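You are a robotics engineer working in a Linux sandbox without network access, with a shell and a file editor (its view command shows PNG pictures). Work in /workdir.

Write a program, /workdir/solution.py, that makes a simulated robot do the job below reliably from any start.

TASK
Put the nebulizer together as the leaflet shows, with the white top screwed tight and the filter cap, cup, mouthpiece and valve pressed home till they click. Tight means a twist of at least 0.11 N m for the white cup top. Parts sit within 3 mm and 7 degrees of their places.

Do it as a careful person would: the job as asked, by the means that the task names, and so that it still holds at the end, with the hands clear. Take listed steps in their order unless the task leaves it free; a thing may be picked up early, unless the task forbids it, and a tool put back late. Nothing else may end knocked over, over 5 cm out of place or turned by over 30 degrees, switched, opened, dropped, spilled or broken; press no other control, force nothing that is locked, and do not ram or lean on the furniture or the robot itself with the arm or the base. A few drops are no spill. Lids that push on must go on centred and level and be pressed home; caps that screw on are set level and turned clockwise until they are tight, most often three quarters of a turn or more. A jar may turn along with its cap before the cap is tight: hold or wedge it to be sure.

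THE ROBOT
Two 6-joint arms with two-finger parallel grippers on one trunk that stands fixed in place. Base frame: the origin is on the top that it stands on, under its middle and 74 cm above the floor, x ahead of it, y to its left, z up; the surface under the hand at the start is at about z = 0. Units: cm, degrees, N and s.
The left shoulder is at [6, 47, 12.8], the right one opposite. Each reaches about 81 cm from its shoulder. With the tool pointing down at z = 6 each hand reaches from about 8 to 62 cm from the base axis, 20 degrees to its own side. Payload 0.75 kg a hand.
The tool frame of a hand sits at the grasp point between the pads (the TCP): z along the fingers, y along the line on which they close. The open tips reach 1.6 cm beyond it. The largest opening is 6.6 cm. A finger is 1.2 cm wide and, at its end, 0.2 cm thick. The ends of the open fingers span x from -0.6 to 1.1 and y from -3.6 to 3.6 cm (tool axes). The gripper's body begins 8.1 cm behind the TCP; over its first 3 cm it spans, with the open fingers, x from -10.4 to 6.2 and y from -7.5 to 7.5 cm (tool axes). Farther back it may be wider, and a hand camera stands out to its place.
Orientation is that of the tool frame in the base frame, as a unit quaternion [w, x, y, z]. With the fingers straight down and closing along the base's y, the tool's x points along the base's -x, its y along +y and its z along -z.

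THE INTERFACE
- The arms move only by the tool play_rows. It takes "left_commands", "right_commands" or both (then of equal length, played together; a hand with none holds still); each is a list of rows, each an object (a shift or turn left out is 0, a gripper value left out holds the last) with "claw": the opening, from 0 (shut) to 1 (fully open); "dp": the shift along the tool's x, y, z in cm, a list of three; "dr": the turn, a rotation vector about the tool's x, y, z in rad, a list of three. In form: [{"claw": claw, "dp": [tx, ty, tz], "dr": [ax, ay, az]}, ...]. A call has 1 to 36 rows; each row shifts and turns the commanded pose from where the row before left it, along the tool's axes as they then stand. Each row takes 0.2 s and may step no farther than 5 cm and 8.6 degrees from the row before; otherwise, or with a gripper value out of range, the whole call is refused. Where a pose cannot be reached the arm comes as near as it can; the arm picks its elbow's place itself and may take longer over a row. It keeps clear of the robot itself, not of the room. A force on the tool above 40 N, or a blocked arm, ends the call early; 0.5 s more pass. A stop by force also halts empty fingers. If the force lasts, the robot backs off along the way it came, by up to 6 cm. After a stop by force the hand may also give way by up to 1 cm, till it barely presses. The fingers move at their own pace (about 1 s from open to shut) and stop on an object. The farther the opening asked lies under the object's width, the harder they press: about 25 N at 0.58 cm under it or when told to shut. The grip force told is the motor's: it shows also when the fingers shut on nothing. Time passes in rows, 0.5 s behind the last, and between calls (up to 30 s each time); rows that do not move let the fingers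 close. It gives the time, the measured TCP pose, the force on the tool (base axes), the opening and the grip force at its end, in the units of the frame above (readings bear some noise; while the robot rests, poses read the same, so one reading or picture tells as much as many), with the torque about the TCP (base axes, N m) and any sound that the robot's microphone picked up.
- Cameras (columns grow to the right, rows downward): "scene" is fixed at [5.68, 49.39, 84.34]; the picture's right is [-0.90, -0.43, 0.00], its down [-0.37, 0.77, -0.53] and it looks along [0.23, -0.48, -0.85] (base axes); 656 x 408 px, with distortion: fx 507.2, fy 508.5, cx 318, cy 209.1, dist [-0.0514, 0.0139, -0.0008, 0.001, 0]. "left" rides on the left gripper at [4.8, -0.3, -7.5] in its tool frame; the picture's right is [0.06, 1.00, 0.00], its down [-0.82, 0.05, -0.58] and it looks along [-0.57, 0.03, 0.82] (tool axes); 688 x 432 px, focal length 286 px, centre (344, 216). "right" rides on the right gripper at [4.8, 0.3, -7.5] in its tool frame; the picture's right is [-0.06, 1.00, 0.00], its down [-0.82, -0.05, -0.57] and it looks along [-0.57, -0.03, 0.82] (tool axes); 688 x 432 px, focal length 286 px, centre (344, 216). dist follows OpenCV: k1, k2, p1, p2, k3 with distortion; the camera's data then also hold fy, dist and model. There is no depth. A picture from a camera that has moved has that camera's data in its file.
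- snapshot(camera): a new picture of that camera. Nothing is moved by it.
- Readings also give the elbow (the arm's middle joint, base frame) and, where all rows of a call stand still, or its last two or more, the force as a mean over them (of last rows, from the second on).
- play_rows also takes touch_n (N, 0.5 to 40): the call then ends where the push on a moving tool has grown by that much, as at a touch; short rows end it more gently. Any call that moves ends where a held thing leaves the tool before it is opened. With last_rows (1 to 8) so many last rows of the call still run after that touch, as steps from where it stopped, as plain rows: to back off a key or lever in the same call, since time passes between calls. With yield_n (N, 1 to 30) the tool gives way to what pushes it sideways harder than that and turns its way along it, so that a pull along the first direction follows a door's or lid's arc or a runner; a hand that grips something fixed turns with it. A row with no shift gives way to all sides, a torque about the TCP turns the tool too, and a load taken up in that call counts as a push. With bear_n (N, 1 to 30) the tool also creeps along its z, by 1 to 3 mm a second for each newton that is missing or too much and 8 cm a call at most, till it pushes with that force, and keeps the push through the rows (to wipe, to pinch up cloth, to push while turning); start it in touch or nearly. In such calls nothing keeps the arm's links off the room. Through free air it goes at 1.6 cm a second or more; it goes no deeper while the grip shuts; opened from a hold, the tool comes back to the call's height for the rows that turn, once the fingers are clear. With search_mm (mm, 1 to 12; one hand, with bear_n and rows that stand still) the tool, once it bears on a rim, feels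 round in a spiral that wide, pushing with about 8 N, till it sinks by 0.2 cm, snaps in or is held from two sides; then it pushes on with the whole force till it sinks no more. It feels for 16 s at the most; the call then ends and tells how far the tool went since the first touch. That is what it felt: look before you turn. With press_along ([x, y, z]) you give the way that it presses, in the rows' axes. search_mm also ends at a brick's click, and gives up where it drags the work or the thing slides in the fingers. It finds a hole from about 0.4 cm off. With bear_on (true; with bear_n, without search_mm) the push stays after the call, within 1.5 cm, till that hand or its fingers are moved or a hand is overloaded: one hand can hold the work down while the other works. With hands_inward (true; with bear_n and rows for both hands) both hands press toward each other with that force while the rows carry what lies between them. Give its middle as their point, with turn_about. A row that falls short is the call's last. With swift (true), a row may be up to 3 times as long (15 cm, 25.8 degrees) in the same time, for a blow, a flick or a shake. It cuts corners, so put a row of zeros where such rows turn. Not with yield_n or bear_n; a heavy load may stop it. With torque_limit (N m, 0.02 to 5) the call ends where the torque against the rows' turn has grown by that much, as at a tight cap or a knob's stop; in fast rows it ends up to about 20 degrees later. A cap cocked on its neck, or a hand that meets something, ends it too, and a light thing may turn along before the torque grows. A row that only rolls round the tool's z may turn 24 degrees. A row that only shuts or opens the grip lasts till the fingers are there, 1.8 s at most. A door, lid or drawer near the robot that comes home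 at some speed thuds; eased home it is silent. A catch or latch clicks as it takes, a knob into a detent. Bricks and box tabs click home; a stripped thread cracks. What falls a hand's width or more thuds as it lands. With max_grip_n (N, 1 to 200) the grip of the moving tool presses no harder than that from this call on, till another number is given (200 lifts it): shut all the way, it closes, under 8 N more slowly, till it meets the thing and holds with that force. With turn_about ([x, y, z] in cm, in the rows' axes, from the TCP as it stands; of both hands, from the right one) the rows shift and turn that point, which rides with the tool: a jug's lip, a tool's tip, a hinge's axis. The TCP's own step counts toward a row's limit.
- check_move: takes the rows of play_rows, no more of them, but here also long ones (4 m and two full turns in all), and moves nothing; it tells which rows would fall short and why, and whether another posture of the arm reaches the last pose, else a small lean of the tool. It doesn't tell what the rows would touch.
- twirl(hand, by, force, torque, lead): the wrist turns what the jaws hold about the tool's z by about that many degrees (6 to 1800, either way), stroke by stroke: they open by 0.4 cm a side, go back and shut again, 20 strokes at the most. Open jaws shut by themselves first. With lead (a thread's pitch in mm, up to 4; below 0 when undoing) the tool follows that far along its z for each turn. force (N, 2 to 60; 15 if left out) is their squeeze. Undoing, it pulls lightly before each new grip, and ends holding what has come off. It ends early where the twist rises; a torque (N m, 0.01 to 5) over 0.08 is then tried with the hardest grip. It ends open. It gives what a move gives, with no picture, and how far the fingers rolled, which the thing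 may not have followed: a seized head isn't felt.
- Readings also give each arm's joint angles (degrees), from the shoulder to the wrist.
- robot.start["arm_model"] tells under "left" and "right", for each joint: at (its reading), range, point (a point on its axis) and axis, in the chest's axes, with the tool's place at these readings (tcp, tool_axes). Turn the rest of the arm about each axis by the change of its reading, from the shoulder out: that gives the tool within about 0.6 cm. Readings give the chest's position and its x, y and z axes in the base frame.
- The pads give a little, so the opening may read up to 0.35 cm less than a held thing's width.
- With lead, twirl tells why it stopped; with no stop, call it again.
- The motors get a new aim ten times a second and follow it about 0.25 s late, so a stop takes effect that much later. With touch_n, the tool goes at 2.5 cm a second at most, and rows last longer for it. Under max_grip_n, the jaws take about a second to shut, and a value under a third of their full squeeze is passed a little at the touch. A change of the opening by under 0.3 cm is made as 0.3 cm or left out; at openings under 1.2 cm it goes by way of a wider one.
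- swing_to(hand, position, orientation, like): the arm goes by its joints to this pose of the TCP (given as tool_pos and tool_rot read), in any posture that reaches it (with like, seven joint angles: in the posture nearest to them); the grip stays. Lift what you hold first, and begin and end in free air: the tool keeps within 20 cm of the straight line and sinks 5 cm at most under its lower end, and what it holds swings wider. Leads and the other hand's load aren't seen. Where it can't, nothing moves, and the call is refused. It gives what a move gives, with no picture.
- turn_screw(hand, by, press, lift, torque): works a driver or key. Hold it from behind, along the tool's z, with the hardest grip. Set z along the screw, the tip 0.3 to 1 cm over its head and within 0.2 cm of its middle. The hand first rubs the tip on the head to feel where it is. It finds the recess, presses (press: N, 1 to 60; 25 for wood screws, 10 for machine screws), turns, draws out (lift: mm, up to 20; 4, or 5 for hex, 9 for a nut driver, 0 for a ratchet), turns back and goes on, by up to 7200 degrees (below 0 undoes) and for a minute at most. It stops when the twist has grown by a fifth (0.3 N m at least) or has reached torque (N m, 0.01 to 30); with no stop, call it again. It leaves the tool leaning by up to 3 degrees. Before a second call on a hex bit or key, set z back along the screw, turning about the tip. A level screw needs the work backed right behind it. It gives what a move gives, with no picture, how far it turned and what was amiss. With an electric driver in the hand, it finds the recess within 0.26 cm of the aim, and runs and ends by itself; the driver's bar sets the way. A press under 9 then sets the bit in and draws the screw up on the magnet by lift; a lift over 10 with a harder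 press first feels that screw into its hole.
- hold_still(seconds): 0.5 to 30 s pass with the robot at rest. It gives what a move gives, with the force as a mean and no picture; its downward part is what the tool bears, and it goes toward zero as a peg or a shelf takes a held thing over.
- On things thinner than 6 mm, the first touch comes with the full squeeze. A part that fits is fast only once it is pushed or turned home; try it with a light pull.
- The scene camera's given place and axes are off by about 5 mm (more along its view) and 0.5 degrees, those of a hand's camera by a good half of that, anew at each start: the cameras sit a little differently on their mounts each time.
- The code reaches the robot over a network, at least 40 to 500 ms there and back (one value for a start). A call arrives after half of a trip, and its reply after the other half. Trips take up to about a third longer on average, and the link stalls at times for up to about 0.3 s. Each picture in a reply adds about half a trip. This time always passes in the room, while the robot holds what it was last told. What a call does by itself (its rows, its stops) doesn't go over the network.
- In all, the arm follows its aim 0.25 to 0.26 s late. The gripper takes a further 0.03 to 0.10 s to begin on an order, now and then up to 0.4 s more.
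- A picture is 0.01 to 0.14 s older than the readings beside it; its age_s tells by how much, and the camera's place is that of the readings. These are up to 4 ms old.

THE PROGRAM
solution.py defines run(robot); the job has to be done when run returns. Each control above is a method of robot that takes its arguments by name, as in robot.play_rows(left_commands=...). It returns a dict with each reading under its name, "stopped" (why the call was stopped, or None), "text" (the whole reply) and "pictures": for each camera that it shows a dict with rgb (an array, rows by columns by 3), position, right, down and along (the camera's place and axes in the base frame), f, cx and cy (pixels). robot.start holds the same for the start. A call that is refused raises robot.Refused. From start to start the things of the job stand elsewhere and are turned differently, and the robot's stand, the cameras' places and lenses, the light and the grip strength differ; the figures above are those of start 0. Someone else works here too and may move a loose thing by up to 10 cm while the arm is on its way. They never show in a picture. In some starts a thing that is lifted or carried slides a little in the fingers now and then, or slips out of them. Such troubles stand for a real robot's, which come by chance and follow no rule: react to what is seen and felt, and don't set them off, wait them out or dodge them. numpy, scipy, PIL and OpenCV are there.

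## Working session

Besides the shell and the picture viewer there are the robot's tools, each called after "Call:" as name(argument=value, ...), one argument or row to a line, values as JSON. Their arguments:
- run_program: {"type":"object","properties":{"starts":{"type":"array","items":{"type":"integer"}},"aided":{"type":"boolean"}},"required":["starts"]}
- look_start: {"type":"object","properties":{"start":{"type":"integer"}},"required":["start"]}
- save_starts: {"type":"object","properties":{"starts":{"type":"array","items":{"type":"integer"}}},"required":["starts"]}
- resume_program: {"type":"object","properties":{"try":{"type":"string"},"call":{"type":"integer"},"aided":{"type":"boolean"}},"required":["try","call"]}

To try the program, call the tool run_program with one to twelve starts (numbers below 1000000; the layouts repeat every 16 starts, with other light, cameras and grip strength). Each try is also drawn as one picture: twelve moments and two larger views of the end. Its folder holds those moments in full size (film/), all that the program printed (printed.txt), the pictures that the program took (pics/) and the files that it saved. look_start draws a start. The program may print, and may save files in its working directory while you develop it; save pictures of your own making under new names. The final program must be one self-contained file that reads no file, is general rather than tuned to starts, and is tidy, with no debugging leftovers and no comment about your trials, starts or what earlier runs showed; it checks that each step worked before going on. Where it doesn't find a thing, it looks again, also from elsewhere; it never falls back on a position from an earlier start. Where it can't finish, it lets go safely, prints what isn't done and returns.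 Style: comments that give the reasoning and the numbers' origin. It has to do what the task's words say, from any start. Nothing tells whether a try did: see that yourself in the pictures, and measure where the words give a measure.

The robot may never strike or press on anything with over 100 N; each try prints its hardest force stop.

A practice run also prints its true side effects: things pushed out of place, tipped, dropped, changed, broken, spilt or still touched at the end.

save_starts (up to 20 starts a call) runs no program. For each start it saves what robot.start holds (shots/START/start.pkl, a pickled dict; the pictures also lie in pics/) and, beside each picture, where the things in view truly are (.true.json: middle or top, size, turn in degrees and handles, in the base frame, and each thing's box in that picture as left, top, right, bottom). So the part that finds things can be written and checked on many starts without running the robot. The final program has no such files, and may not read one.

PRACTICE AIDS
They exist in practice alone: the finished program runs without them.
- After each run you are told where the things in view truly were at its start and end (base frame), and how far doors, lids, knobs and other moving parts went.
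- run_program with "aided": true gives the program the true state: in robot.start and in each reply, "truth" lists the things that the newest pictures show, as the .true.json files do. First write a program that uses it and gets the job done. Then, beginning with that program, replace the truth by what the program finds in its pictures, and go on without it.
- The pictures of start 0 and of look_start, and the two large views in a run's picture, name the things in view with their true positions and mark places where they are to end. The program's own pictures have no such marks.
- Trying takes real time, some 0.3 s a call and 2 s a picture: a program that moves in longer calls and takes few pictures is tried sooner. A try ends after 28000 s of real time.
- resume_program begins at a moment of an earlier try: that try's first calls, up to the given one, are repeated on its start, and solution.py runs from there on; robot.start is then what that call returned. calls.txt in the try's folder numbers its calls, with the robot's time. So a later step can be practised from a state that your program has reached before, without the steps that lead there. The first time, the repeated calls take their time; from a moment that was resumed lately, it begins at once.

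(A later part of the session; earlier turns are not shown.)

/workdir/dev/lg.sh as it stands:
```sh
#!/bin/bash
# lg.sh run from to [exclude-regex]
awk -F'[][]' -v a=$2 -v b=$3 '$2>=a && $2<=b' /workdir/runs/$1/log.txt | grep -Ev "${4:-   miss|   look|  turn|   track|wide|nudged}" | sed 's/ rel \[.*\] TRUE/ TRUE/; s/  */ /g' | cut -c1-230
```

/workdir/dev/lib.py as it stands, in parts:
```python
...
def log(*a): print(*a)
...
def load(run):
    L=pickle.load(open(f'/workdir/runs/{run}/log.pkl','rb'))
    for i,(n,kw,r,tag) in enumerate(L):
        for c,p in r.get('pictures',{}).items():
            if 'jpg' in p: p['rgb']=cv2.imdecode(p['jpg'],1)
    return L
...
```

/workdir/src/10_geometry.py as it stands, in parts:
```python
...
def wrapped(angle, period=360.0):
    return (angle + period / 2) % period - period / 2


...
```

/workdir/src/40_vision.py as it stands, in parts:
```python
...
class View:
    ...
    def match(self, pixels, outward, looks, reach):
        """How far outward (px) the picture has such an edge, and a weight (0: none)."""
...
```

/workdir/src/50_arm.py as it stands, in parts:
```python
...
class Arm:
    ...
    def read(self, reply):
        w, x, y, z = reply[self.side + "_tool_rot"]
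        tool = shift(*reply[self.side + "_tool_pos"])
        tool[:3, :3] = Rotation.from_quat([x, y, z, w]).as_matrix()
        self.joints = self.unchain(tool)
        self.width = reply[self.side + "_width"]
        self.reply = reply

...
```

```bash
cd /workdir/dev; awk -F'[][]' '$2>=407 && $2<=539' ../runs/023_start40/log.txt | grep -E "turn|EST" | awk '{if($2=="turn") printf "%s:%s ",$3,$4; else print "\n",$1,$2,$3,$(NF-8),$(NF-7),$(NF-6),$(NF-5),$(NF-2),$(NF-1)}'; ./lg.sh 023_start40 514 539 'look' | cut -c1-140;  ./lg.sh 023_start20 88 110 'xx' | cut -c1-150
```

```text
 [407] EST top 2.1, 14.8] yaw -47.0 z [13.1,
42:0.034 30:0.076 18:0.028 6:0.043 -6:0.077 -18:0.041 -30:0.085 -42:0.072 -54:0.048 
 [429] EST top 2.4, 14.7] yaw -155.0 z [13.0,
42:0.100 30:0.065 18:0.112 6:0.034 -6:0.049 -18:0.089 -30:0.082 -42:0.043 -54:0.069 
 [445] EST top 2.3, 14.6] yaw 96.0 z [12.9,
42:0.027 30:0.031 18:0.048 6:0.077 -6:0.052 -18:0.044 -30:0.033 -42:0.063 -54:0.002 
 [461] EST top 2.4, 14.5] yaw -10.0 z [12.8,
42:0.096 30:0.084 18:0.054 6:0.077 -6:0.050 -18:0.042 -30:0.081 -42:0.049 -54:0.090 
 [477] EST top 2.5, 14.4] yaw -121.0 z [12.7,
42:0.075 30:0.048 18:0.057 6:0.036 -6:0.092 -18:0.044 -30:0.024 -42:0.075 -54:0.044 
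 [493] EST top 2.4, 14.4] yaw 132.0 z [12.7,
42:0.026 30:0.033 18:0.039 6:0.056 -6:0.028 -18:0.048 -30:0.066 -42:0.070 -54:0.044 
 [509] EST top 2.4, 14.3] yaw 24.0 z [12.6,
42:0.081 30:0.062 18:0.057 6:0.047 -6:0.055 -18:0.139 -20.5:0.105 -32.5:0.163 -35.0:0.190 -37.5:0.192 -40.0:0.219 -42.5:0.048 -54.5:0.244 
 [529] EST top 2.5, 14.2] yaw -78.0 z [12.5,
42:0.418 
 [537] EST top 2.5, 14.2] yaw -84.0 z [12.5,
[514] turn 42 0.081 0.015 [ 0.01 -0.08 -0.56 0.5 0.44 0.32] 4.91 9.6
[515] turn 30 0.062 -0.005 [ 0.01 -0.06 -0.59 0.34 0.32 0.26] 4.9 8.7
[516] turn 18 0.057 -0.010 [ 0.02 -0.07 -0.6 0.55 0.32 0.22] 4.9 8.7
[517] turn 6 0.047 -0.019 [ 0.04 -0.06 -0.58 0.38 0.27 0.03] 4.9 9.5
[518] turn -6 0.055 -0.012 [ 0.04 -0.06 -0.59 0.42 0.25 0.29] 4.9 8.9
[519] turn -18 0.139 0.072 [-0.11 0.13 -0.58 0.81 0.35 0.49] 4.9 9.4
[520] turn -20.5 0.105 0.039 [-0.02 0.13 -0.53 0.66 0.5 0.5 ] 4.9 8.7
[521] turn -32.5 0.163 0.096 [ 0.09 0.31 -0.34 0.56 0.36 0.85] 4.9 9.4
[522] turn -35.0 0.190 0.123 [ 0.13 0.21 -0.37 0.51 0.13 0.85] 4.9 8.9
[523] turn -37.5 0.192 0.125 [ 0.14 0.09 -0.38 0.44 0.07 0.84] 4.9 9.4
[524] turn -40.0 0.219 0.152 [ 0.1 0.07 -0.38 0.29 -0.06 0.99] 4.9 9.3
[525] turn -42.5 0.048 -0.019 [-0.07 0.06 -0.14 0.16 0.41 0.23] 4.93 9.6
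[526] turn -54.5 0.244 0.177 [-0.14 -0.05 -0.15 0.07 0.47 0.67] 4.92 10.1
[529] nudged? compressor 0.31 0.34
[529] EST top [35.06 2.45 12.46] yaw 34.8 tilt 0.2 TRUE [35.3, 2.5, 14.2] yaw -78.0 tilt 0 z [12.5, 15.9]
[531] nudged? compressor 0.24 0.9
[532] miss [-0.01 -0.07 0.15 -0.15 -0.14 -0.22]
[534] turn 42 0.418 0.351 [-0. -0.01 -0.36 0.15 0.04 1.46] 4.82 11.2
[537] EST top [35.12 2.53 12.46] yaw 17.6 tilt 0.5 TRUE [35.3, 2.5, 14.2] yaw -84.0 tilt 0 z [12.5, 15.9]
[539] off top [-0.02 -0.02 -0.07] 0.4 -150.3
[539] == fit mouthpiece 0
[539] off mouthpiece [ -6.45 21.86 -13.51] 0.2 112.1
[90] look left compr=0.77 left =0.94 right=0.90 cup=0.89 baffl=0.92 top=0.97 mouth=0.83 valve=0.99
[90] search cap [121, 120, 118, 115] (array([20.14, 18.53, 2.6 ]), 180)
[92] look left compr=0.77 left =1.00 right=0.97 cap=0.92 cup=0.90 baffl=0.97 top=1.00 mouth=0.85 valve=0.94
[94] look left compr=0.83 left =0.99 cap=0.93
[94] EST cap [20.23 18.45 2.79] yaw -0.4 tilt 179.1 TRUE [25.5, 14.8, 13.7] yaw -127.0 tilt 0 z [12.5, 15.0]
[94] off cap [ 15.12 -13.93 -5.04] 179.1 -152.3
[94] stand up cap left 179 48 40 93 [25.41 30.47 2.11]
[97] look left compr=1.00 left =0.90 cap=0.80 cup=0.83
[98] miss [ 0.21 0.04 0.02 0.29 -0.17 0.19]
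[99] look left compr=1.00 left =0.91 cap=0.87
[100] miss [ 0.04 -0.16 0.01 -0.01 -0.22 -0.04]
[101] look left left =1.00 cap=0.83
[102] miss [-0.05 -0.04 -0.03 -0.15 0.17 -0.22]
[103] look left left =0.93 cap=0.89
[103] EST cap [20.25 18.42 2.57] yaw 0.4 tilt 179.3 TRUE [25.5, 14.8, 13.7] yaw -127.0 tilt 0 z [12.5, 15.0]
[104] shut 3.45 21.6
[106] nudged? left tray 0.0 0
[106] nudged? cup 0.25 0.27
[106] look left compr=0.97 left =0.00 cup=0.25
[106] wide track 1 0.57 0.57 [ 0.06 -0.01 0.03 0.31 1.03 -0.37]
[106] wide track 6 0.57 0.55 [ 0.07 -0.01 0.02 0.38 1.63 -0.4 ]
[106] track 0.57 [ 0.06 -0.01 0.03 0.31 1.03 -0.37] w 3.45 21.8
[107] # play_rows ['heard: thud']
[109] nudged? left tray 0.01 0.06
[109] look left left =0.01
[109] wide track 1 0.08 0.14 [ 0.44 0.02 -0.41 0.01 0.35 0.24]
[109] wide track 6 0.08 0.24 [-0.55 0.01 0.93 -0.16 11.33 0.18]
[109] track 0.08 [ 0.06 -0. 0.1 -0.15 0.8 0.18] w 3.15 23.0
```

```bash
cd /workdir/dev; cat > sc.py <<'E'
from lib import *
import re
for d in sorted(sum([glob.glob(f'../runs/{a}*') for a in sys.argv[1:]],[])):
    txt=open(d+'/log.txt').read().split('\n'); t=[l for l in txt if '   turn' in l]
    if not t or not os.path.exists(d+'/log.pkl'): continue
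    L=pickle.load(open(d+'/log.pkl','rb')); idx=[int(re.match(r'\[(\d+)',l).group(1)) for l in t]
    hdr=[l for l in txt if '] screw' in l][-1].split(); side=hdr[2]
    def cy(i):
        for e in L[:i][::-1]:
            for x in e[2].get('truth') or []:
                if x['name']=='nebulizer compressor': return x['yaw']
    f=np.array([L[i][2][side+'_force'][2] for i in idx]); v=np.array([[float(x) for x in re.findall(r'-?\d+\.?\d*',l.split('turn')[1])] for l in t])
    dz=np.concatenate([s[:,5]-s[0,5] for s in np.split(v,np.flatnonzero(np.diff(v[:,0])>0)+1)])
    print(d[-11:],side[0],'pitch',hdr[3],'n',len(t),'comp turned',wrapped((cy(idx[-1]+5) or 0)-(cy(idx[0]) or 0)),'Fz %5.1f..%5.1f mean %4.1f'%(f.min(),f.max(),f.mean()),'dz %.2f..%.2f'%(dz.min(),dz.max()),'last gains',v[-6:,2])
E
python3 sc.py 017 022 023
```

```text
017_start33 l pitch 0 n 65 comp turned -2.0 Fz -11.9..  9.7 mean  0.2 dz -0.17..0.02 last gains [0.01 0.06 0.03 0.11 0.17 0.2 ]
017_start35 r pitch 5 n 67 comp turned -2.0 Fz -10.6..  8.1 mean -0.8 dz -0.10..0.04 last gains [0.14 0.15 0.11 0.18 0.17 0.22]
017_start36 l pitch 0 n 65 comp turned -2.0 Fz  -9.0.. 12.6 mean -0.2 dz -0.09..0.01 last gains [0.13 0.12 0.14 0.17 0.17 0.2 ]
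017_start37 l pitch 0 n 65 comp turned -3.0 Fz  -5.7.. 11.3 mean -0.7 dz -0.10..0.05 last gains [0.02 0.15 0.17 0.14 0.16 0.3 ]
017_start41 l pitch 5 n 67 comp turned -8.0 Fz -15.1..  8.1 mean -0.1 dz -0.06..0.13 last gains [0.07 0.1  0.15 0.17 0.18 0.22]
017_start46 l pitch 0 n 63 comp turned -2.0 Fz -10.3.. 11.6 mean  1.7 dz -0.15..0.00 last gains [0.05 0.04 0.04 0.17 0.17 0.19]
22_start102 r pitch 0 n 65 comp turned -1.0 Fz  -9.4.. 12.1 mean -0.1 dz -0.13..0.01 last gains [0.06 0.14 0.17 0.17 0.18 0.23]
22_start108 l pitch 15 n 64 comp turned 2.0 Fz -11.6..  7.9 mean  0.4 dz -0.12..0.08 last gains [-0.06  0.05  0.16  0.13  0.19  0.2 ]
22_start116 l pitch 0 n 68 comp turned -2.0 Fz  -7.2..  9.4 mean  0.6 dz -0.13..0.03 last gains [0.12 0.15 0.17 0.17 0.17 0.22]
22_start118 r pitch 0 n 73 comp turned 0.0 Fz -12.6.. 11.6 mean  0.2 dz -0.21..0.04 last gains [0.06 0.15 0.14 0.13 0.18 0.18]
22_start143 r pitch 0 n 73 comp turned -1.0 Fz -15.9.. 10.6 mean  1.4 dz -0.11..0.22 last gains [0.13 0.11 0.15 0.14 0.16 0.2 ]
22_start148 l pitch 0 n 66 comp turned -1.0 Fz  -9.4.. 12.2 mean  0.7 dz -0.13..0.00 last gains [0.15 0.17 0.16 0.11 0.15 0.25]
22_start149 l pitch 0 n 63 comp turned 1.0 Fz  -9.8.. 11.9 mean -1.8 dz -0.09..0.08 last gains [ 0.02 -0.    0.07 -0.    0.17  0.22]
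22_start161 l pitch 0 n 65 comp turned 0.0 Fz  -7.7..  9.7 mean  1.0 dz -0.10..0.09 last gains [0.09 0.08 0.09 0.04 0.15 0.24]
22_start167 l pitch 0 n 67 comp turned -4.0 Fz  -9.6..  7.9 mean -1.7 dz -0.12..0.04 last gains [0.15 0.1  0.05 0.14 0.2  0.21]
22_start169 l pitch 5 n 66 comp turned -7.0 Fz -13.4..  8.3 mean -0.3 dz -0.07..0.25 last gains [0.08 0.11 0.11 0.14 0.21 0.19]
22_start179 r pitch 5 n 67 comp turned -2.0 Fz  -9.2..  9.9 mean  0.9 dz -0.25..0.02 last gains [0.15 0.12 0.15 0.04 0.22 0.17]
022_start26 l pitch 0 n 73 comp turned 0.0 Fz -11.2.. 12.4 mean  0.8 dz -0.52..0.50 last gains [0.12 0.14 0.16 0.1  0.16 0.2 ]
023_start20 l pitch 0 n 63 comp turned 0.0 Fz  -8.3.. 12.3 mean  1.1 dz -0.23..0.00 last gains [-0.01  0.04  0.06  0.06  0.18  0.23]
023_start22 r pitch 0 n 70 comp turned 2.0 Fz  -7.3.. 11.0 mean -0.2 dz -0.16..0.16 last gains [0.09 0.08 0.13 0.15 0.18 0.19]
023_start24 l pitch 5 n 65 comp turned -2.0 Fz  -9.8..  9.1 mean  1.4 dz -0.08..0.02 last gains [0.09 0.1  0.16 0.17 0.19 0.22]
023_start39 l pitch 0 n 65 comp turned -2.0 Fz  -8.2.. 11.7 mean -0.1 dz -0.11..0.00 last gains [0.01 0.07 0.06 0.12 0.17 0.23]
023_start40 l pitch 5 n 68 comp turned -20.0 Fz -15.5..  9.4 mean -0.2 dz -0.10..0.42 last gains [ 0.12  0.12  0.15 -0.02  0.18  0.35]
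023_start42 l pitch 0 n 73 comp turned 0.0 Fz  -8.6.. 12.7 mean  1.8 dz -0.17..0.26 last gains [0.09 0.1  0.11 0.11 0.18 0.2 ]
```

```bash
cd /workdir && wc -l src/*.py && cat src/50_arm.py
```

```text
   82 src/10_geometry.py
  172 src/20_shape.py
  219 src/30_models.py
   37 src/35_parts.py
  190 src/40_vision.py
  272 src/50_arm.py
  187 src/60_world.py
  152 src/70_plan.py
  602 src/80_job.py
 1913 total
# --------------------------------------------------------------------------
# The arms.
# --------------------------------------------------------------------------

PINCH = np.array([0.25, 0.0, 1.5])   # where the fingertips hold a thing, in the tool's frame
WIDEST = 6.6
# Points on the gripper's body and the wrist, from the robot's description.
PALM = np.r_[lattice(np.linspace(-10.4, 6.2, 8), np.linspace(-7.5, 7.5, 7), (-8.1, -11.5)),
             lattice((-4, 0, 4), (-4, 0, 4), (-15, -19, -23))]


class Trouble(Exception):
    """A step did not go as it should."""


class OutOfReach(Trouble):
    """No hand can get there; nothing has moved."""


class Hopeless(Trouble):
    """Trying again would not help."""


def camera_pose(picture):
    pose = shift(*picture["position"])
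    axes = np.transpose([picture["right"], picture["down"], picture["along"]])
    pose[:3, :3] = Rotation.from_matrix(axes).as_matrix()
    return pose


class Load(Body):
    """A part in the fingers, in the tool's frame. It was taken from `source`,
    and is to go on its seat turned by `yaw`."""

    def __init__(self, name, shape, pose, source, yaw):
        super().__init__(shape, pose)
        self.name, self.source, self.yaw = name, source, yaw
        self.settled = pose   # where it lay after it last slid
        self.refusals = 0


class Arm:
    """One arm. Poses given to it and taken from it are true ones: `errors`, which
    the World keeps up to date from the pictures, tell how they differ from readings."""

    # Standard deviations of the errors, from the robot's description: six joint
    # offsets, the sag of six joints under the hand's weight, the shoulder's place,
    # the camera's step on its mount, and a step of the tool that these leave over.
    ERRORS = np.r_[0.7, 0.8, 0.8, 2.5, 2.5, 2.5, 0.01, 0.6, 0.8, 0.5, 0.8, 0.01, 0.6, 0.3, 0.15,
                   0.3, 0.3, 0.3, 0.3, 0.3, 0.3, 0.025, 0.025, 0.025, 0.08, 0.08, 0.1]
    MOUNT, REST = slice(15, 21), slice(21, 27)
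    # Degrees by which friction keeps each joint behind its command.
    FRICTION = np.array([0.1, 0.8, 0.35, 0.15, 0.25, 0.2])
    STIFFNESS = np.array([43, 265, 227, 10, 45, 10])   # N m per rad

    def __init__(self, robot, side):
        self.robot, self.side = robot, side
        model = robot.start["arm_model"][side]
        joints = [0, 1, 3, 4, 5, 6]   # the third of the seven listed is rigid
        points = np.array(model["point"])[joints] + robot.start["chest position"]
        tool = shift(*np.add(model["tcp"], robot.start["chest position"]))
        tool[:3, :3] = Rotation.from_matrix(np.transpose(model["tool_axes"])).as_matrix()
        self.limits = np.array(model["range"])[joints] + (2, -2)
        self.mirror = np.sign(model["axis"][0][2])
        self.shoulder = points[1]
        links = np.diff([points[1], points[2], points[4], tool[:3, 3]], axis=0)
        self.upper, self.fore, self.hand = np.linalg.norm(links, axis=1)
        self.crank = np.degrees(np.arccos(links[0, 2] / self.upper)) * np.sign(
            links[0, :2] @ links[1, :2]) - model["at"][1]
        self.mount = inverse(tool) @ camera_pose(robot.start["pictures"][side])
        self.errors = np.zeros(len(self.ERRORS))
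        self.load = None
        self.fence = None        # a thing too tall to pass over
        self.clicked = False     # whether the part in work was heard to click home
        self.read(robot.start)
        self.aim = self.joints   # the joints' command
        self.lag = np.zeros(6)   # by how much it leads them against friction

    def chain(self, joints):
        """The tool's pose by the readings, and each joint's axis and a point on it."""
        swung = shift(*self.shoulder) @ turn("z", self.mirror * joints[0])
        elbow = swung @ turn("y", joints[1] + self.crank) @ shift(0, 0, self.upper)
        wrist = (elbow @ turn("y", joints[2] - self.crank - 90) @ shift(self.fore, 0, 0)
                 @ turn("x", self.mirror * joints[3]))
        tool = (wrist @ turn("y", joints[4] + 90) @ turn("z", self.mirror * joints[5])
                @ shift(0, 0, self.hand))
        axes = np.array([self.mirror * UP, swung[:3, 1], swung[:3, 1], self.mirror * wrist[:3, 0],
                         wrist[:3, 1], self.mirror * tool[:3, 2]])
        return tool, axes, np.array([swung, swung, elbow, wrist, wrist, wrist])[:, :3, 3]

    def unchain(self, tool):
        """The joints that read as this tool pose; the elbow is straight if it is too far."""
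        wrist = tool[:3, 3] - self.hand * tool[:3, 2] - self.shoulder
        span = min(np.linalg.norm(wrist), self.upper + self.fore - 1e-6)
        lean = np.degrees(np.arctan2(np.hypot(wrist[0], wrist[1]), wrist[2]))
        at_shoulder, at_wrist = (
            np.degrees(np.arccos(np.clip((near ** 2 + span ** 2 - far ** 2) / (2 * near * span), -1, 1)))
            for near, far in ((self.upper, self.fore), (self.fore, self.upper)))
        second = lean - at_shoulder - self.crank
        forearm = turn("z", heading(wrist)) @ turn("y", lean + at_wrist - 90)
        local = forearm[:3, :3].T @ tool[:3, :3]
        return np.array([
            self.mirror * heading(wrist), second, lean + at_wrist - second,
            self.mirror * heading((-local[2, 2], local[1, 2])),
            np.degrees(np.arccos(np.clip(local[0, 2], -1, 1))),
            self.mirror * heading((-local[0, 0], local[0, 1]))])

    def true_tool(self, joints, errors):
        tool, axes, points = self.chain(joints)
        # The hand's weight acts some 12 cm behind the TCP; 50 cm is a usual lever.
        load = -np.cross(axes, carry(tool, (0, 0, -12)) - points)[:, 2] / 50
        tool = self.chain(joints + errors[:6] + errors[6:12] * load)[0]
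        return nudged(shift(*errors[12:15]) @ tool, errors[self.REST])

    def true_camera(self, errors):
        return self.true_tool(self.joints, errors) @ nudged(self.mount, errors[self.MOUNT])

    @property
    def tool(self):
        return self.true_tool(self.joints, self.errors)

    def joints_for(self, tool):
        """The joint readings at which the tool truly has this pose."""
        read = tool
        for _ in range(3):
            read = nudged(read, step_between(self.true_tool(self.unchain(read), self.errors), tool))
        return self.unchain(read)

    def can_hold(self, joints, bend=25, spare=5):
        """Whether the joints are in range with `spare` degrees to go, and the elbow and the
        wrist bent enough to move the tool in any direction. Near full stretch the readings
        also err irregularly."""
        return bool(np.all((joints - spare > self.limits[:, 0]) & (joints + spare < self.limits[:, 1]))
                    and min(joints[2] - self.crank, joints[4]) > bend)

    def read(self, reply):
        w, x, y, z = reply[self.side + "_tool_rot"]
        tool = shift(*reply[self.side + "_tool_pos"])
        tool[:3, :3] = Rotation.from_quat([x, y, z, w]).as_matrix()
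        self.joints = self.unchain(tool)
        self.width = reply[self.side + "_width"]
        self.reply = reply

    def play(self, rows, **options):
        try:
            self.read(self.robot.play_rows(**{self.side + "_commands": rows}, **options))
        except self.robot.Refused as refusal:
            raise Trouble(f"the robot refused a move ({refusal})") from refusal
        sounds = self.reply.get("heard") or ""
        self.clicked = (self.clicked or "snap" in sounds) and "pop" not in sounds
        return self.reply["stopped"]

    def send(self, aims, rest=1):
        """Moves the command through these joint angles. Returns why it stopped, if it did."""
        rows = []
        for aim in aims:
            step = step_between(np.eye(4), inverse(self.chain(self.aim)[0]) @ self.chain(aim)[0])
            count = step_count(step, 4.5, 8)   # a row may step 5 cm and 8.6 degrees
            poses = [nudged(np.eye(4), step * k / count) for k in range(count + 1)]
            for here, there in zip(poses, poses[1:]):
                row = step_between(np.eye(4), inverse(here) @ there)
                rows.append({"dp": row[:3].tolist(), "dr": np.radians(row[3:]).tolist()})
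            self.aim = aim
        rows += [{}] * rest
        for first in range(0, len(rows), 36):
            stopped = self.play(rows[first:first + 36])
            if stopped:   # the robot then takes the measured pose as its command
                self.aim, self.lag = self.joints, np.zeros(6)
                break
        if self.load and (self.width < 0.5 * PARTS[self.load.name].width
                          or "left the tool" in (stopped or "")):
            name, self.load = self.load.name, None
            raise Trouble(f"the {name} slipped out of the fingers")
        return stopped

    def follow(self, path, free=True):
        """Takes the joints along a path. The command leads each joint by its friction.
        In free air, where the joints came to rest tells where the command stands,
        which the robot does not report."""
        if free:
            self.aim = self.aim + 0.6 * (self.joints + self.lag - self.aim)
        aims, before = [], self.joints
        for joints in path:
            self.lag = np.clip(self.lag + 6 * (joints - before), -self.FRICTION, self.FRICTION)
            aims.append(joints + self.lag)
            before = joints
        if self.send(aims):
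            raise Trouble(f"the {self.side} hand met something")

    def line(self, first, last, pace):
        """Joints along the straight line between two poses, `pace` cm apart at most.
        Where a joint is at the end of its range, the tool leaves the line a little."""
        step = step_between(first, last)
        count = step_count(step, pace, 5)
        return [np.clip(self.joints_for(nudged(first, step * k / count)), *self.limits.T)
                for k in range(1, count + 1)]

    def move(self, pose, pace=1.0, free=True):
        if not self.can_hold(self.joints_for(pose), bend=3, spare=-1):
            raise OutOfReach(f"the {self.side} arm cannot reach far enough")
        self.follow(self.line(self.tool, pose, pace), free)

    def line_up(self, pose):
        """Friction leaves each move off by up to a millimetre or two, by chance. So the
        move is repeated till the tool has come to rest within 0.6 mm sideways."""
        for _ in range(3):
            if np.hypot(*step_between(pose, self.tool)[:2]) > 0.06:
                self.move(pose)

    def rise(self, height):
        self.follow(self.line(self.tool, self.raised(self.tool, self.tool[2, 3] + height), 0.8), free=False)

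    def raised(self, pose, height=0.0):
        """The pose at that height or above, drawn in as far as the arm's length
        and the fence ask."""
        pose = shift(0, 0, max(height - pose[2, 3], 0)) @ pose
        inward = shift(*unit((self.shoulder - pose[:3, 3]) * (1, 1, 0)))
        for _ in range(20):
            fenced = self.fence and self.fence.distance(carry(pose, PALM)) < 0.8
            if self.joints_for(pose)[2] - self.crank > 20 and not fenced:
                break
            pose = inward @ pose
        return pose

    def travel(self, pose, height):
        """Rises, swings over joint by joint, which keeps each in its range, and sinks."""
        first, last = self.raised(self.tool, height), self.raised(pose, height)
        start, end = self.joints_for(first), self.joints_for(last)
        stations = [self.tool, first]
        for joints in np.linspace(start, end, int(np.abs(end - start).max() / 15) + 2)[1:]:
            stations.append(self.raised(self.true_tool(joints, self.errors), height))
        stations.append(pose)
        self.follow([joints for here, there in zip(stations, stations[1:])
                     for joints in self.line(here, there, 2.2)])

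    def bear_down(self, most, deepest):
        """Presses down harder and harder, till a click is heard, the force is `most` N
        or the fingertips have sunk by `deepest` cm, and eases off again.

        A command that merely lay lower would bend the soft wrist aside. So each joint
        is wound up by its share of a downward force, and of a level force that undoes
        most of the fingertips' drift. The winding also tells the force more steadily
        than the motors do, though friction takes up to 12 N of it."""
        start = carry(self.tool, PINCH)
        for _ in range(most // 3 + 8):
            tool, axes, points = self.chain(self.joints + self.errors[:6])
            levers = np.cross(axes, carry(tool, PINCH) - points)
            winding = levers / 100 / self.STIFFNESS[:, None]   # rad per N
            give = levers.T @ winding                          # cm per N
            wound = np.radians(self.aim - self.joints - self.lag)
            force = -np.linalg.solve(give, wound @ levers)[2]
            *drift, rise = carry(self.tool, PINCH) - start
            log('   push', carry(self.tool, PINCH) - start, round(force, 1), self.reply.get(self.side + '_mean force'), self.width)  #DEV
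            if (self.clicked or force > most or -rise > deepest
                    or self.reply[self.side + "_force"][2] > 36):   # the robot stops at 40 N
                break
            back = np.linalg.solve(give[:2, :2], drift) * -0.8
            down = 3.5 * max(1 - np.dot(drift, drift) / 0.25 ** 2, 0)
            more = np.degrees(winding @ np.r_[back, -down])
            if self.send([self.aim + more / 2, self.aim + more], rest=2):
                break
        self.relax()

    def relax(self):
        """Brings the command back to where the joints are."""
        self.lag = np.zeros(6)
        self.send(np.linspace(self.aim, self.joints, 4)[1:])

    def jaws(self, width, **options):
        self.play([{"claw": float(np.clip(width / WIDEST, 0, 1))}, {}], **options)
```

```bash
cd /workdir && cat src/80_job.py | head -420
```

```text
# --------------------------------------------------------------------------
# The job.
# --------------------------------------------------------------------------

JOSTLED = (0.15, 0.15, 0, 0, 0, 1)   # how far the work may shift a light thing on the table


def standing_guise(name, lean):
    """The mouthpiece's spout is sought only once its tube is found."""
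    shape = mouthpiece_shape() if name == "mouthpiece" else PARTS[name].shape
    return Guise(shape, [np.eye(4)], 0.15, 1.5, (0.3, 0.3, 0.25, lean, lean, 6))


def fallen_guise(name):
    shape, stances = fallen_shape(name), []
    for tilt, roll in FALLS[name]:
        pose = turn("x", tilt) @ turn("z", roll) @ shift(0, 0, -PARTS[name].height / 2)
        yaws = range(0, 360 if tilt < 180 else PARTS[name].period or 1, 15)
        stances += [turn("z", yaw) @ Body(shape, pose).resting(0) for yaw in yaws]
    return Guise(shape, stances, 0.3, 2.5, (0.3, 0.3, 0.3, 7, 7, 7))


class Bench:
    """Gets the hands about, and keeps track of where everything is."""

    def __init__(self, robot):
        self.arms = [Arm(robot, "left"), Arm(robot, "right")]
        self.world = World(robot, self.arms, [*FURNITURE, *PARTS])
        self.things = self.world.things
        self.furniture = dict(FURNITURE)   # the compressor's shape grows with each part
        self.parked = set()
        self.missed = {}      # things that a picture did not show, and where they should be
        self.unseen = set()   # parts that were let go, and that no picture has shown since
        self.sought = set()   # things that were looked for since the last part went home
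        for arm in self.arms:
            self.world.find_mount(arm, robot.start["pictures"][arm.side])

    def seat(self, name, above=0.0):
        return self.things["compressor"].pose @ shift(*PARTS[name].seat) @ shift(0, 0, above)

    # ---- Getting about ----

    def safe_height(self, arm):
        """For the TCP: the fingertips or the load pass 3 cm above all but the leaflet."""
        tops = [self.furniture["compressor"].hull(),
                *(self.things[name].hull() for name in PARTS if name in self.things)]
        hanging = arm.load.hull()[:, 2].max() if arm.load else 0
        return np.concatenate(tops)[:, 2].max() + 3 + max(hanging, 2)

    def park(self, arm):
        """Draws the hand back to before its shoulder."""
        if arm not in self.parked:
            arm.travel(hand_at(arm.shoulder + (20, 0, 9), 0, 0), self.safe_height(arm))
            self.parked.add(arm)

    def go(self, arm, pose):
        for other in self.arms:
            if other is not arm:
                self.park(other)
        self.parked.discard(arm)
        arm.travel(arm.raised(pose), self.safe_height(arm))

    # ---- Looking ----

    @staticmethod
    def enough(name):
        return PARTS[name].enough if name in PARTS else 0.58

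    def look(self, arm):
        """Takes a picture and checks all that should be in it."""
        view = self.world.view(arm)
        for name in [*FURNITURE, *PARTS]:
            if name in self.things and self.things[name] is not arm.fence:
                share = self.world.check(arm, view, name, self.enough(name) - 0.05)
                if share is not None:
                    view.shares[name] = share
                    self.missed.pop(name, None)
                    if share < 0.35:   # as much as chance edges give
                        self.miss(name)
                    elif self.sees(view, name):
                        self.unseen.discard(name)
        log('   look', arm.side, ' '.join(f'{k[:5]}={v:.2f}' for k, v in view.shares.items())); keep(self, arm, view)  #DEV
        return view

    def miss(self, name):
        self.missed[name] = self.things[name].pose[:3, 3]

    def sees(self, view, name):
        return view.shares.get(name, 0) >= self.enough(name) - 0.05

    def look_at(self, point, distance, slant=0, aside=0):
        arm, pose = best_viewpoint(self.world, point, distance, slant, aside)
        self.go(arm, pose)
        if arm.width < WIDEST - 0.5 and not arm.load:
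            arm.jaws(WIDEST)
        return arm, self.look(arm)

    def look_round(self, name, distance, slant=0, asides=(-25, 25, 0)):
        """Pictures of a known thing from several sides."""
        views = []
        for aside in asides:
            views.append(self.look_at(self.things[name].pose[:3, 3], distance, slant, aside)[1])
            if name in self.missed:
                break
        return views

    def search(self, arm, view, name, middle, half, dropped=False):
        """Looks for a thing in one picture. A part that was dropped may lean or lie,
        and it may have landed on the compressor or even part way on its seat."""
        if name in FURNITURE:
            yaws = {"compressor": range(0, 360, 10),
                    "leaflet": range(-126, -53, 6)}.get(name, range(0, 90, 10))
            standing = Guise(self.furniture[name], [turn("z", yaw) for yaw in yaws], 0.8, 4,
                             (0.8, 0.8, 0.03, 0.05, 0.05, 6))
            haunts = [(standing, (*middle[:2], 0), half)]
        else:
            standing, low = standing_guise(name, 5 if dropped else 0.05), (*middle[:2], 0.25)
            haunts = [(standing, low, half)]   # 0.25 will do for a tray and for the table
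            if dropped:
                part, fallen = PARTS[name], fallen_guise(name)
                deck = carry(self.things["compressor"].pose, DECK * UP)
                haunts += [(fallen, low, half), (standing, deck, 8), (fallen, deck, 8)]
                haunts += [(standing, self.seat(name, height)[:3, 3], 1)
                           for height in np.arange(0, part.proud + part.entry + 0.2, 0.45)]
        if not self.world.search(arm, view, name, haunts, self.enough(name)):
            return False
        self.missed.pop(name, None)
        if name == "mouthpiece" and self.things[name].shape is standing.shape:
            self.find_spout([view])
        return True

    def find(self, name, around):
        """Looks for a thing round a point, and then ever farther afield, till pictures
        from other sides bear a find out. Returns whether it is found."""
        log('-- find', name, around)  #DEV
        self.sought.add(name)
        self.things.pop(name, None)
        distance, half, asides = (22, 12, (-30, 30)) if name in PARTS else (32, 16, (25,))
        # These spots cover the part of the table that the hands can reach.
        spots = sorted(lattice((18, 32, 46), range(-45, 46, 15), [0]),
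                       key=lambda spot: np.linalg.norm(spot - around))
        for point, aside in [(around, 0), (around, -45), *product(spots, [0])]:
            self.missed[name] = around
            with suppress(OutOfReach):
                arm, view = self.look_at(point, distance, aside=aside)
                if self.search(arm, view, name, point, half, dropped=True):
                    views = self.look_round(name, distance - 2, asides=asides)
                    if all(self.sees(view, name) for view in views):
                        report(self, name)  #DEV
                        return True
            self.things.pop(name, None)
        self.missed[name] = around
        return False

    def survey(self):
        """Finds the trays, one before each arm, what is on them, the compressor between
        them and the leaflet behind it. A part that is not seen now is sought later."""
        self.survey_tray("right tray", -24, list(PARTS)[3:])
        if not self.find("compressor", np.array([31.0, 0, 3])):
            raise Trouble("the compressor was not found")
        self.find("leaflet", self.things["compressor"].pose[:3, 3] + (12, 0, 0))
        for arm in self.arms:
            arm.fence = self.things.get("leaflet")
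        self.survey_tray("left tray", 24, list(PARTS)[:3])

    def survey_tray(self, tray, y, names):
        middle = np.array([30.0, y, 0])
        if self.find(tray, middle):
            middle = self.things[tray].pose[:3, 3]
        for aside in (0, -40, 40):
            if not set(names) <= set(self.things):
                arm, view = self.look_at(middle, 24, aside=aside)
                for name in names:
                    if name not in self.things and not self.search(arm, view, name, middle, 8):
                        self.missed[name] = middle
        if {tray, "mouthpiece"} <= set(self.things) and "mouthpiece" in names:   # it is on a peg
            peg = (inverse(self.things[tray].pose) @ self.things["mouthpiece"].pose)[:3, 3]
            self.things[tray].shape = self.things[tray].shape.joined(peg_shape(), peg)

    def find_spout(self, views):
        """Turns the mouthpiece to where its spout stands out most from what lies beside it."""
        body, spout = self.things["mouthpiece"], spout_shape()
        body.shape = mouthpiece_shape()

        def contrast(pose):   # chance edges give 0.3
            steps = [view.contrasts(Body(spout, pose), (0.5, 0, -0.5), self.things.values())
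                     for view in views]
            return np.sum(np.abs(np.concatenate(steps)) - 0.3)
        body.pose = max((body.pose @ turn("z", yaw) for yaw in range(0, 360, 2)), key=contrast)
        body.shape = PARTS["mouthpiece"].shape
        self.world.renew(self.world.slots["mouthpiece"][5:], [2])

    def find_foot(self, views):
        """Turns the cup to where the bevels of its square foot lie on thin bright lines."""
        cup, foot, yaws = self.things["cup"], foot_shape(), np.arange(0, 90, 0.5)
        scores = np.array([
            np.mean([view.contrasts(Body(foot, cup.pose @ turn("z", yaw)), (-0.5, 1, -0.5)).mean()
                     for view in views]) for yaw in yaws])
        peak = np.maximum(scores - scores.max() / 2, 0) @ np.exp(4j * np.radians(yaws))
        cup.pose = cup.pose @ turn("z", np.angle(peak, deg=True) / 4)
        self.world.renew(self.world.slots["cup"][5:], [0.1])

    def track(self, arm):
        """Looks round, and finds how the held part sits in the fingers."""
        view, load = self.look(arm), arm.load
        local = copy.copy(view)
        local.pose = inverse(arm.tool) @ view.pose
        others = [Body(body.shape, inverse(arm.tool) @ body.pose) for body in self.things.values()]

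        def fitted(slide, swing):
            seen = Body(load.shape, shift(*PINCH - slide * arm.tool[2, :3]) @ turn("y", swing)
                        @ shift(*-PINCH) @ load.settled)
            lever = lever_of(seen.pose[:3, 3] - PINCH)
            local.fit(seen, lever @ spread(0.06, 0.03, 0.08, 0.7, 1.5, 0.7) @ lever.T, others)
            return local.agreement(seen, others, 1.0)[0], seen.pose
        share, pose = fitted(0, 0)
        # It may have slid down between the pads, or even have swung about them. The bolder
        # the guess, the better it must fit.
        for swings, gain in (([0], 0.1), ([-12, -8, -4, 4, 8, 12], 0.15)):
            if share < 0.92 - gain:
                other = max((fitted(slide, swing) for slide in np.arange(-0.6, 1.7, 0.2)
                             for swing in swings), key=lambda fit: fit[0])
                log('   wide track', len(swings), round(share, 2), round(other[0], 2), step_between(load.pose, other[1]))  #DEV
                if other[0] > max(share + gain, 0.7):
                    share, pose = other
                    load.settled = pose
            if load.name == "filter":   # too little of it shows to tell a swing
                break
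        log('   track', round(share, 2), step_between(load.pose, pose), 'w', arm.width, arm.reply[arm.side + '_gripper_force'])  #DEV
        if share > 0.45:
            load.pose = pose
        keep(self, arm, view)  #DEV
        return view


class Job(Bench):
    """Puts the parts on the compressor."""

    def __init__(self, robot):
        super().__init__(robot)
        self.fitted = []
        self.twists = []     # the torques read while the top was turned
        self.tight = False

    def holder(self):
        return next((arm for arm in self.arms if arm.load), None)

    def watch(self, arm, name):
        """Looks, and breaks off if a thing that the hand is about to work among is gone."""
        view = self.look(arm)
        if {name, "compressor", *(set(PARTS) - self.sought)} & set(self.missed):
            raise Trouble("something has been moved")
        return view

    def pick(self, arm, name, grasp, yaw=0.0):
        """Takes a part; `grasp` is the tool's pose in the part's frame."""
        part, body = PARTS[name], self.things[name]

        def above(height):
            return shift(0, 0, height) @ body.pose @ grasp
        # The last picture from above the part comes with the fingertips still clear of it.
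        tips = carry(above(0), PINCH)[2]
        head = body.hull()[:, 2].max() - tips
        self.go(arm, above(max(head + 3, 7.5 - tips)))
        arm.jaws(opening(name))
        for height in (head + 1.3, 0.6, 0, None):
            if not self.sees(self.watch(arm, name), name):
                self.miss(name)
                raise Trouble(f"the {name} is not as it was seen")
            if height is not None:
                arm.move(above(height), pace=0.8)
                log('   miss', step_between(above(height), arm.tool))  #DEV
        report(self, name)  #DEV
        arm.jaws(0, max_grip_n=part.grip)
        log('   shut', arm.width, arm.reply[arm.side + '_gripper_force'])  #DEV
        if not 0.55 * part.width < arm.width < part.width + 0.4:
            self.miss(name)
            raise Trouble(f"the fingers did not get hold of the {name}")
        del self.things[name]
        pose = inverse(arm.tool) @ body.pose
        pose[1, 3] -= carry(pose, carry(grasp, PINCH) * UP)[1]   # the fingers centre it
        shape = squeezed_filter_shape(arm.width, pose[1, :3]) if name == "filter" else body.shape
        arm.load = Load(name, shape, pose, body.pose, yaw)
        arm.move(shift(0, 0, 3) @ arm.tool, pace=0.6, free=False)
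        for other in self.things:
            self.world.loosen(other, JOSTLED)
        self.track(arm)
        arm.load.settled = arm.load.pose

    def release(self, arm):
        load, arm.load = arm.load, None
        head = carry(arm.tool, load.hull())[:, 2].max() - carry(arm.tool, PINCH)[2]
        arm.jaws(opening(load.name))
        self.look(arm)
        arm.rise(head + 1.5)
        self.look(arm)

    def set_down(self, arm, pose):
        """Puts the held part down somewhere else than on its seat."""
        load = arm.load

        def above(height):
            return shift(0, 0, height) @ pose @ inverse(load.pose)
        self.go(arm, above(4))
        self.track(arm)
        for height in (1.5, 0.5, 0):
            arm.move(above(height), pace=0.5, free=height > 0)
        self.missed[load.name] = pose[:3, 3]   # it may yet topple or roll
        self.release(arm)

    def stand_up(self, name):
        """Puts a fallen part on its foot, on a free spot of a tray."""
        spots = [spot for tray in ("left tray", "right tray") if tray in self.things
                 for spot in carry(self.things[tray].pose,
                                   lattice((-4, 0, 4), (-4, 0, 4), [TRAY_FLOOR]))]
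        arm, grasp, pose = best_righting(self.world, name, spots)
        log('stand up', name, arm.side, round(tilt_of(self.things[name].pose)), 180 - round(tilt_of(self.things[name].pose @ grasp)), 180 - round(tilt_of(pose @ grasp)), round(tilt_of(pose)), pose[:3, 3])  #DEV
        self.pick(arm, name, grasp)
        arm.load.source = pose
        self.set_down(arm, pose)

    def bring(self, name):
        """Takes the part so that it can go on its seat. If no hand can turn the mouthpiece
        far enough on the way, it is first set there turned, and then taken again."""
        body = self.things[name]
        if body.pose[2, 3] < DECK + 0.5:   # it stands on a level floor
            body.pose = upright(body.pose)
            self.world.renew(self.world.slots[name][3:5], [0.3, 0.3])
        if name == "cup":   # its foot shows only from low down
            self.find_foot(self.look_round(name, 18, slant=42))
        if name == "mouthpiece":
            self.find_spout(self.look_round(name, 21, asides=(-35, 35)))
        if name in self.missed:
            raise Trouble(f"the {name} has been moved")
        report(self, name)  #DEV
        seat = self.seat(name, PARTS[name].proud)
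        _, arm, grasp, place = best_grasp(self.world, name, body.pose, [seat])
        if arm is None and name == "mouthpiece":
            halfway = [seat @ turn("z", yaw) for yaw in range(45, 360, 45)]
            halfway = [pose for pose in halfway if best_grasp(self.world, name, pose, [seat])[0] < 3]
            _, arm, grasp, place = best_grasp(self.world, name, body.pose, halfway)
        if arm is None:
            raise Trouble(f"no hand can bring the {name} to its place")
        log('   plan', round(_, 2), arm.side, round(180 - tilt_of(grasp)))  #DEV
        self.pick(arm, name, grasp, heading((inverse(seat) @ place)[:, 0]))

    def place(self, arm):
        """Sets the held part on its seat, pushes it home if it clicks, and lets go.
        Returns False if it is only set there to be taken again."""
        load, name, part = arm.load, arm.load.name, PARTS[arm.load.name]

        def above(height):
            return self.seat(name, part.proud + height) @ turn("z", load.yaw) @ inverse(load.pose)

        def too_high(height):
            return step_between(above(height), arm.tool)[2]
        # From either side the part does not hide its seat.
        self.go(arm, above(part.entry + 2.5) @ shift(0, 4.5, 0))
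        views = [self.track(arm)]
        if "compressor" not in self.missed:
            arm.travel(arm.raised(above(part.entry + 2.5) @ shift(0, -4.5, 0)), 0)
            views.append(self.track(arm))
        if not any(self.sees(view, "compressor") for view in views):
            self.miss("compressor")
        for height in (1.8, 1.1, 0.65, 0.35):
            if "compressor" in self.missed:
                raise Trouble("the compressor has been moved")
            arm.move(above(part.entry + height), pace=0.8)
            self.track(arm)
            log('   miss', step_between(above(part.entry + height), arm.tool))  #DEV
        arm.line_up(above(part.entry + 0.35))
        log('   lined', step_between(above(part.entry + height), arm.tool))  #DEV
        final = not part.period or abs(wrapped(load.yaw, part.period)) < 1
        rest = 0 if final else 0.6   # a mouthpiece that is yet to be turned is set on loosely
        for height in np.linspace(part.entry, rest, int(part.entry / 0.7) + 2)[1:]:
            arm.move(above(height), pace=0.25, free=False)
            log('   in', round(height, 2), step_between(above(height), arm.tool), arm.reply[arm.side + '_force'])  #DEV
            if too_high(height) > 0.8:
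                break
        if final:   # at first with little more than friction takes, so that nothing is forced
            arm.bear_down(12, too_high(0) + 2 * part.proud)
        else:
            arm.relax()
        self.world.loosen("compressor", JOSTLED)
        self.track(arm)
        log('   rest', step_between(above(0), arm.tool))  #DEV
        if too_high(0) > (1.15 if name == "mouthpiece" else 0.5) and not arm.clicked:   # a tight fit
            if name == "cup":   # its square foot has 4 degrees of play: try ever farther to each side
                load.refusals += 1
                load.pose = load.settled = load.pose @ turn("z", 4 * load.refusals * (-1) ** load.refusals)
            raise Trouble(f"the {name} does not go in")
        if final and name in CLICKING and not arm.clicked:
            arm.bear_down(40, part.proud + 0.7)
            log('   pushed', step_between(above(0), arm.tool))  #DEV
        if name == "mouthpiece" and arm.clicked:   # the push may turn the compressor under it
            for _ in range(3):
                self.world.loosen("compressor", JOSTLED)
                self.track(arm)
                log('   twist', step_between(above(0), arm.tool))  #DEV
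                if abs(step_between(above(0), arm.tool)[5]) < 2.5:
                    break
                arm.move(above(too_high(0) - 0.2), free=False)
                arm.relax()
        self.expect(name, arm.tool @ load.pose, 0 if arm.clicked else part.proud + rest)
        self.release(arm)
        report(self, name)  #DEV
        return final

    def expect(self, name, pose, height):
        """Has the next pictures look for the part on its seat, turned like `pose`."""
        seat = self.seat(name, height)
        body = Body(PARTS[name].shape, seat @ turn("z", heading((inverse(seat) @ pose)[:, 0])))
        self.world.loosen("compressor", JOSTLED)
        self.world.put(name, body, (0.08, 0.08, 0.2, 1.5, 1.5, 2), base="compressor")
        self.unseen.add(name)

    def press(self, name):
        """Presses a part that would not click in the grip, from above with the fingertips."""
        part, (width, depth) = PARTS[name], CLICKING[name]
        arm, yaw, pitch = best_reach(self.world, self.seat(name, part.height)[:3, 3], width, [0], name)
```

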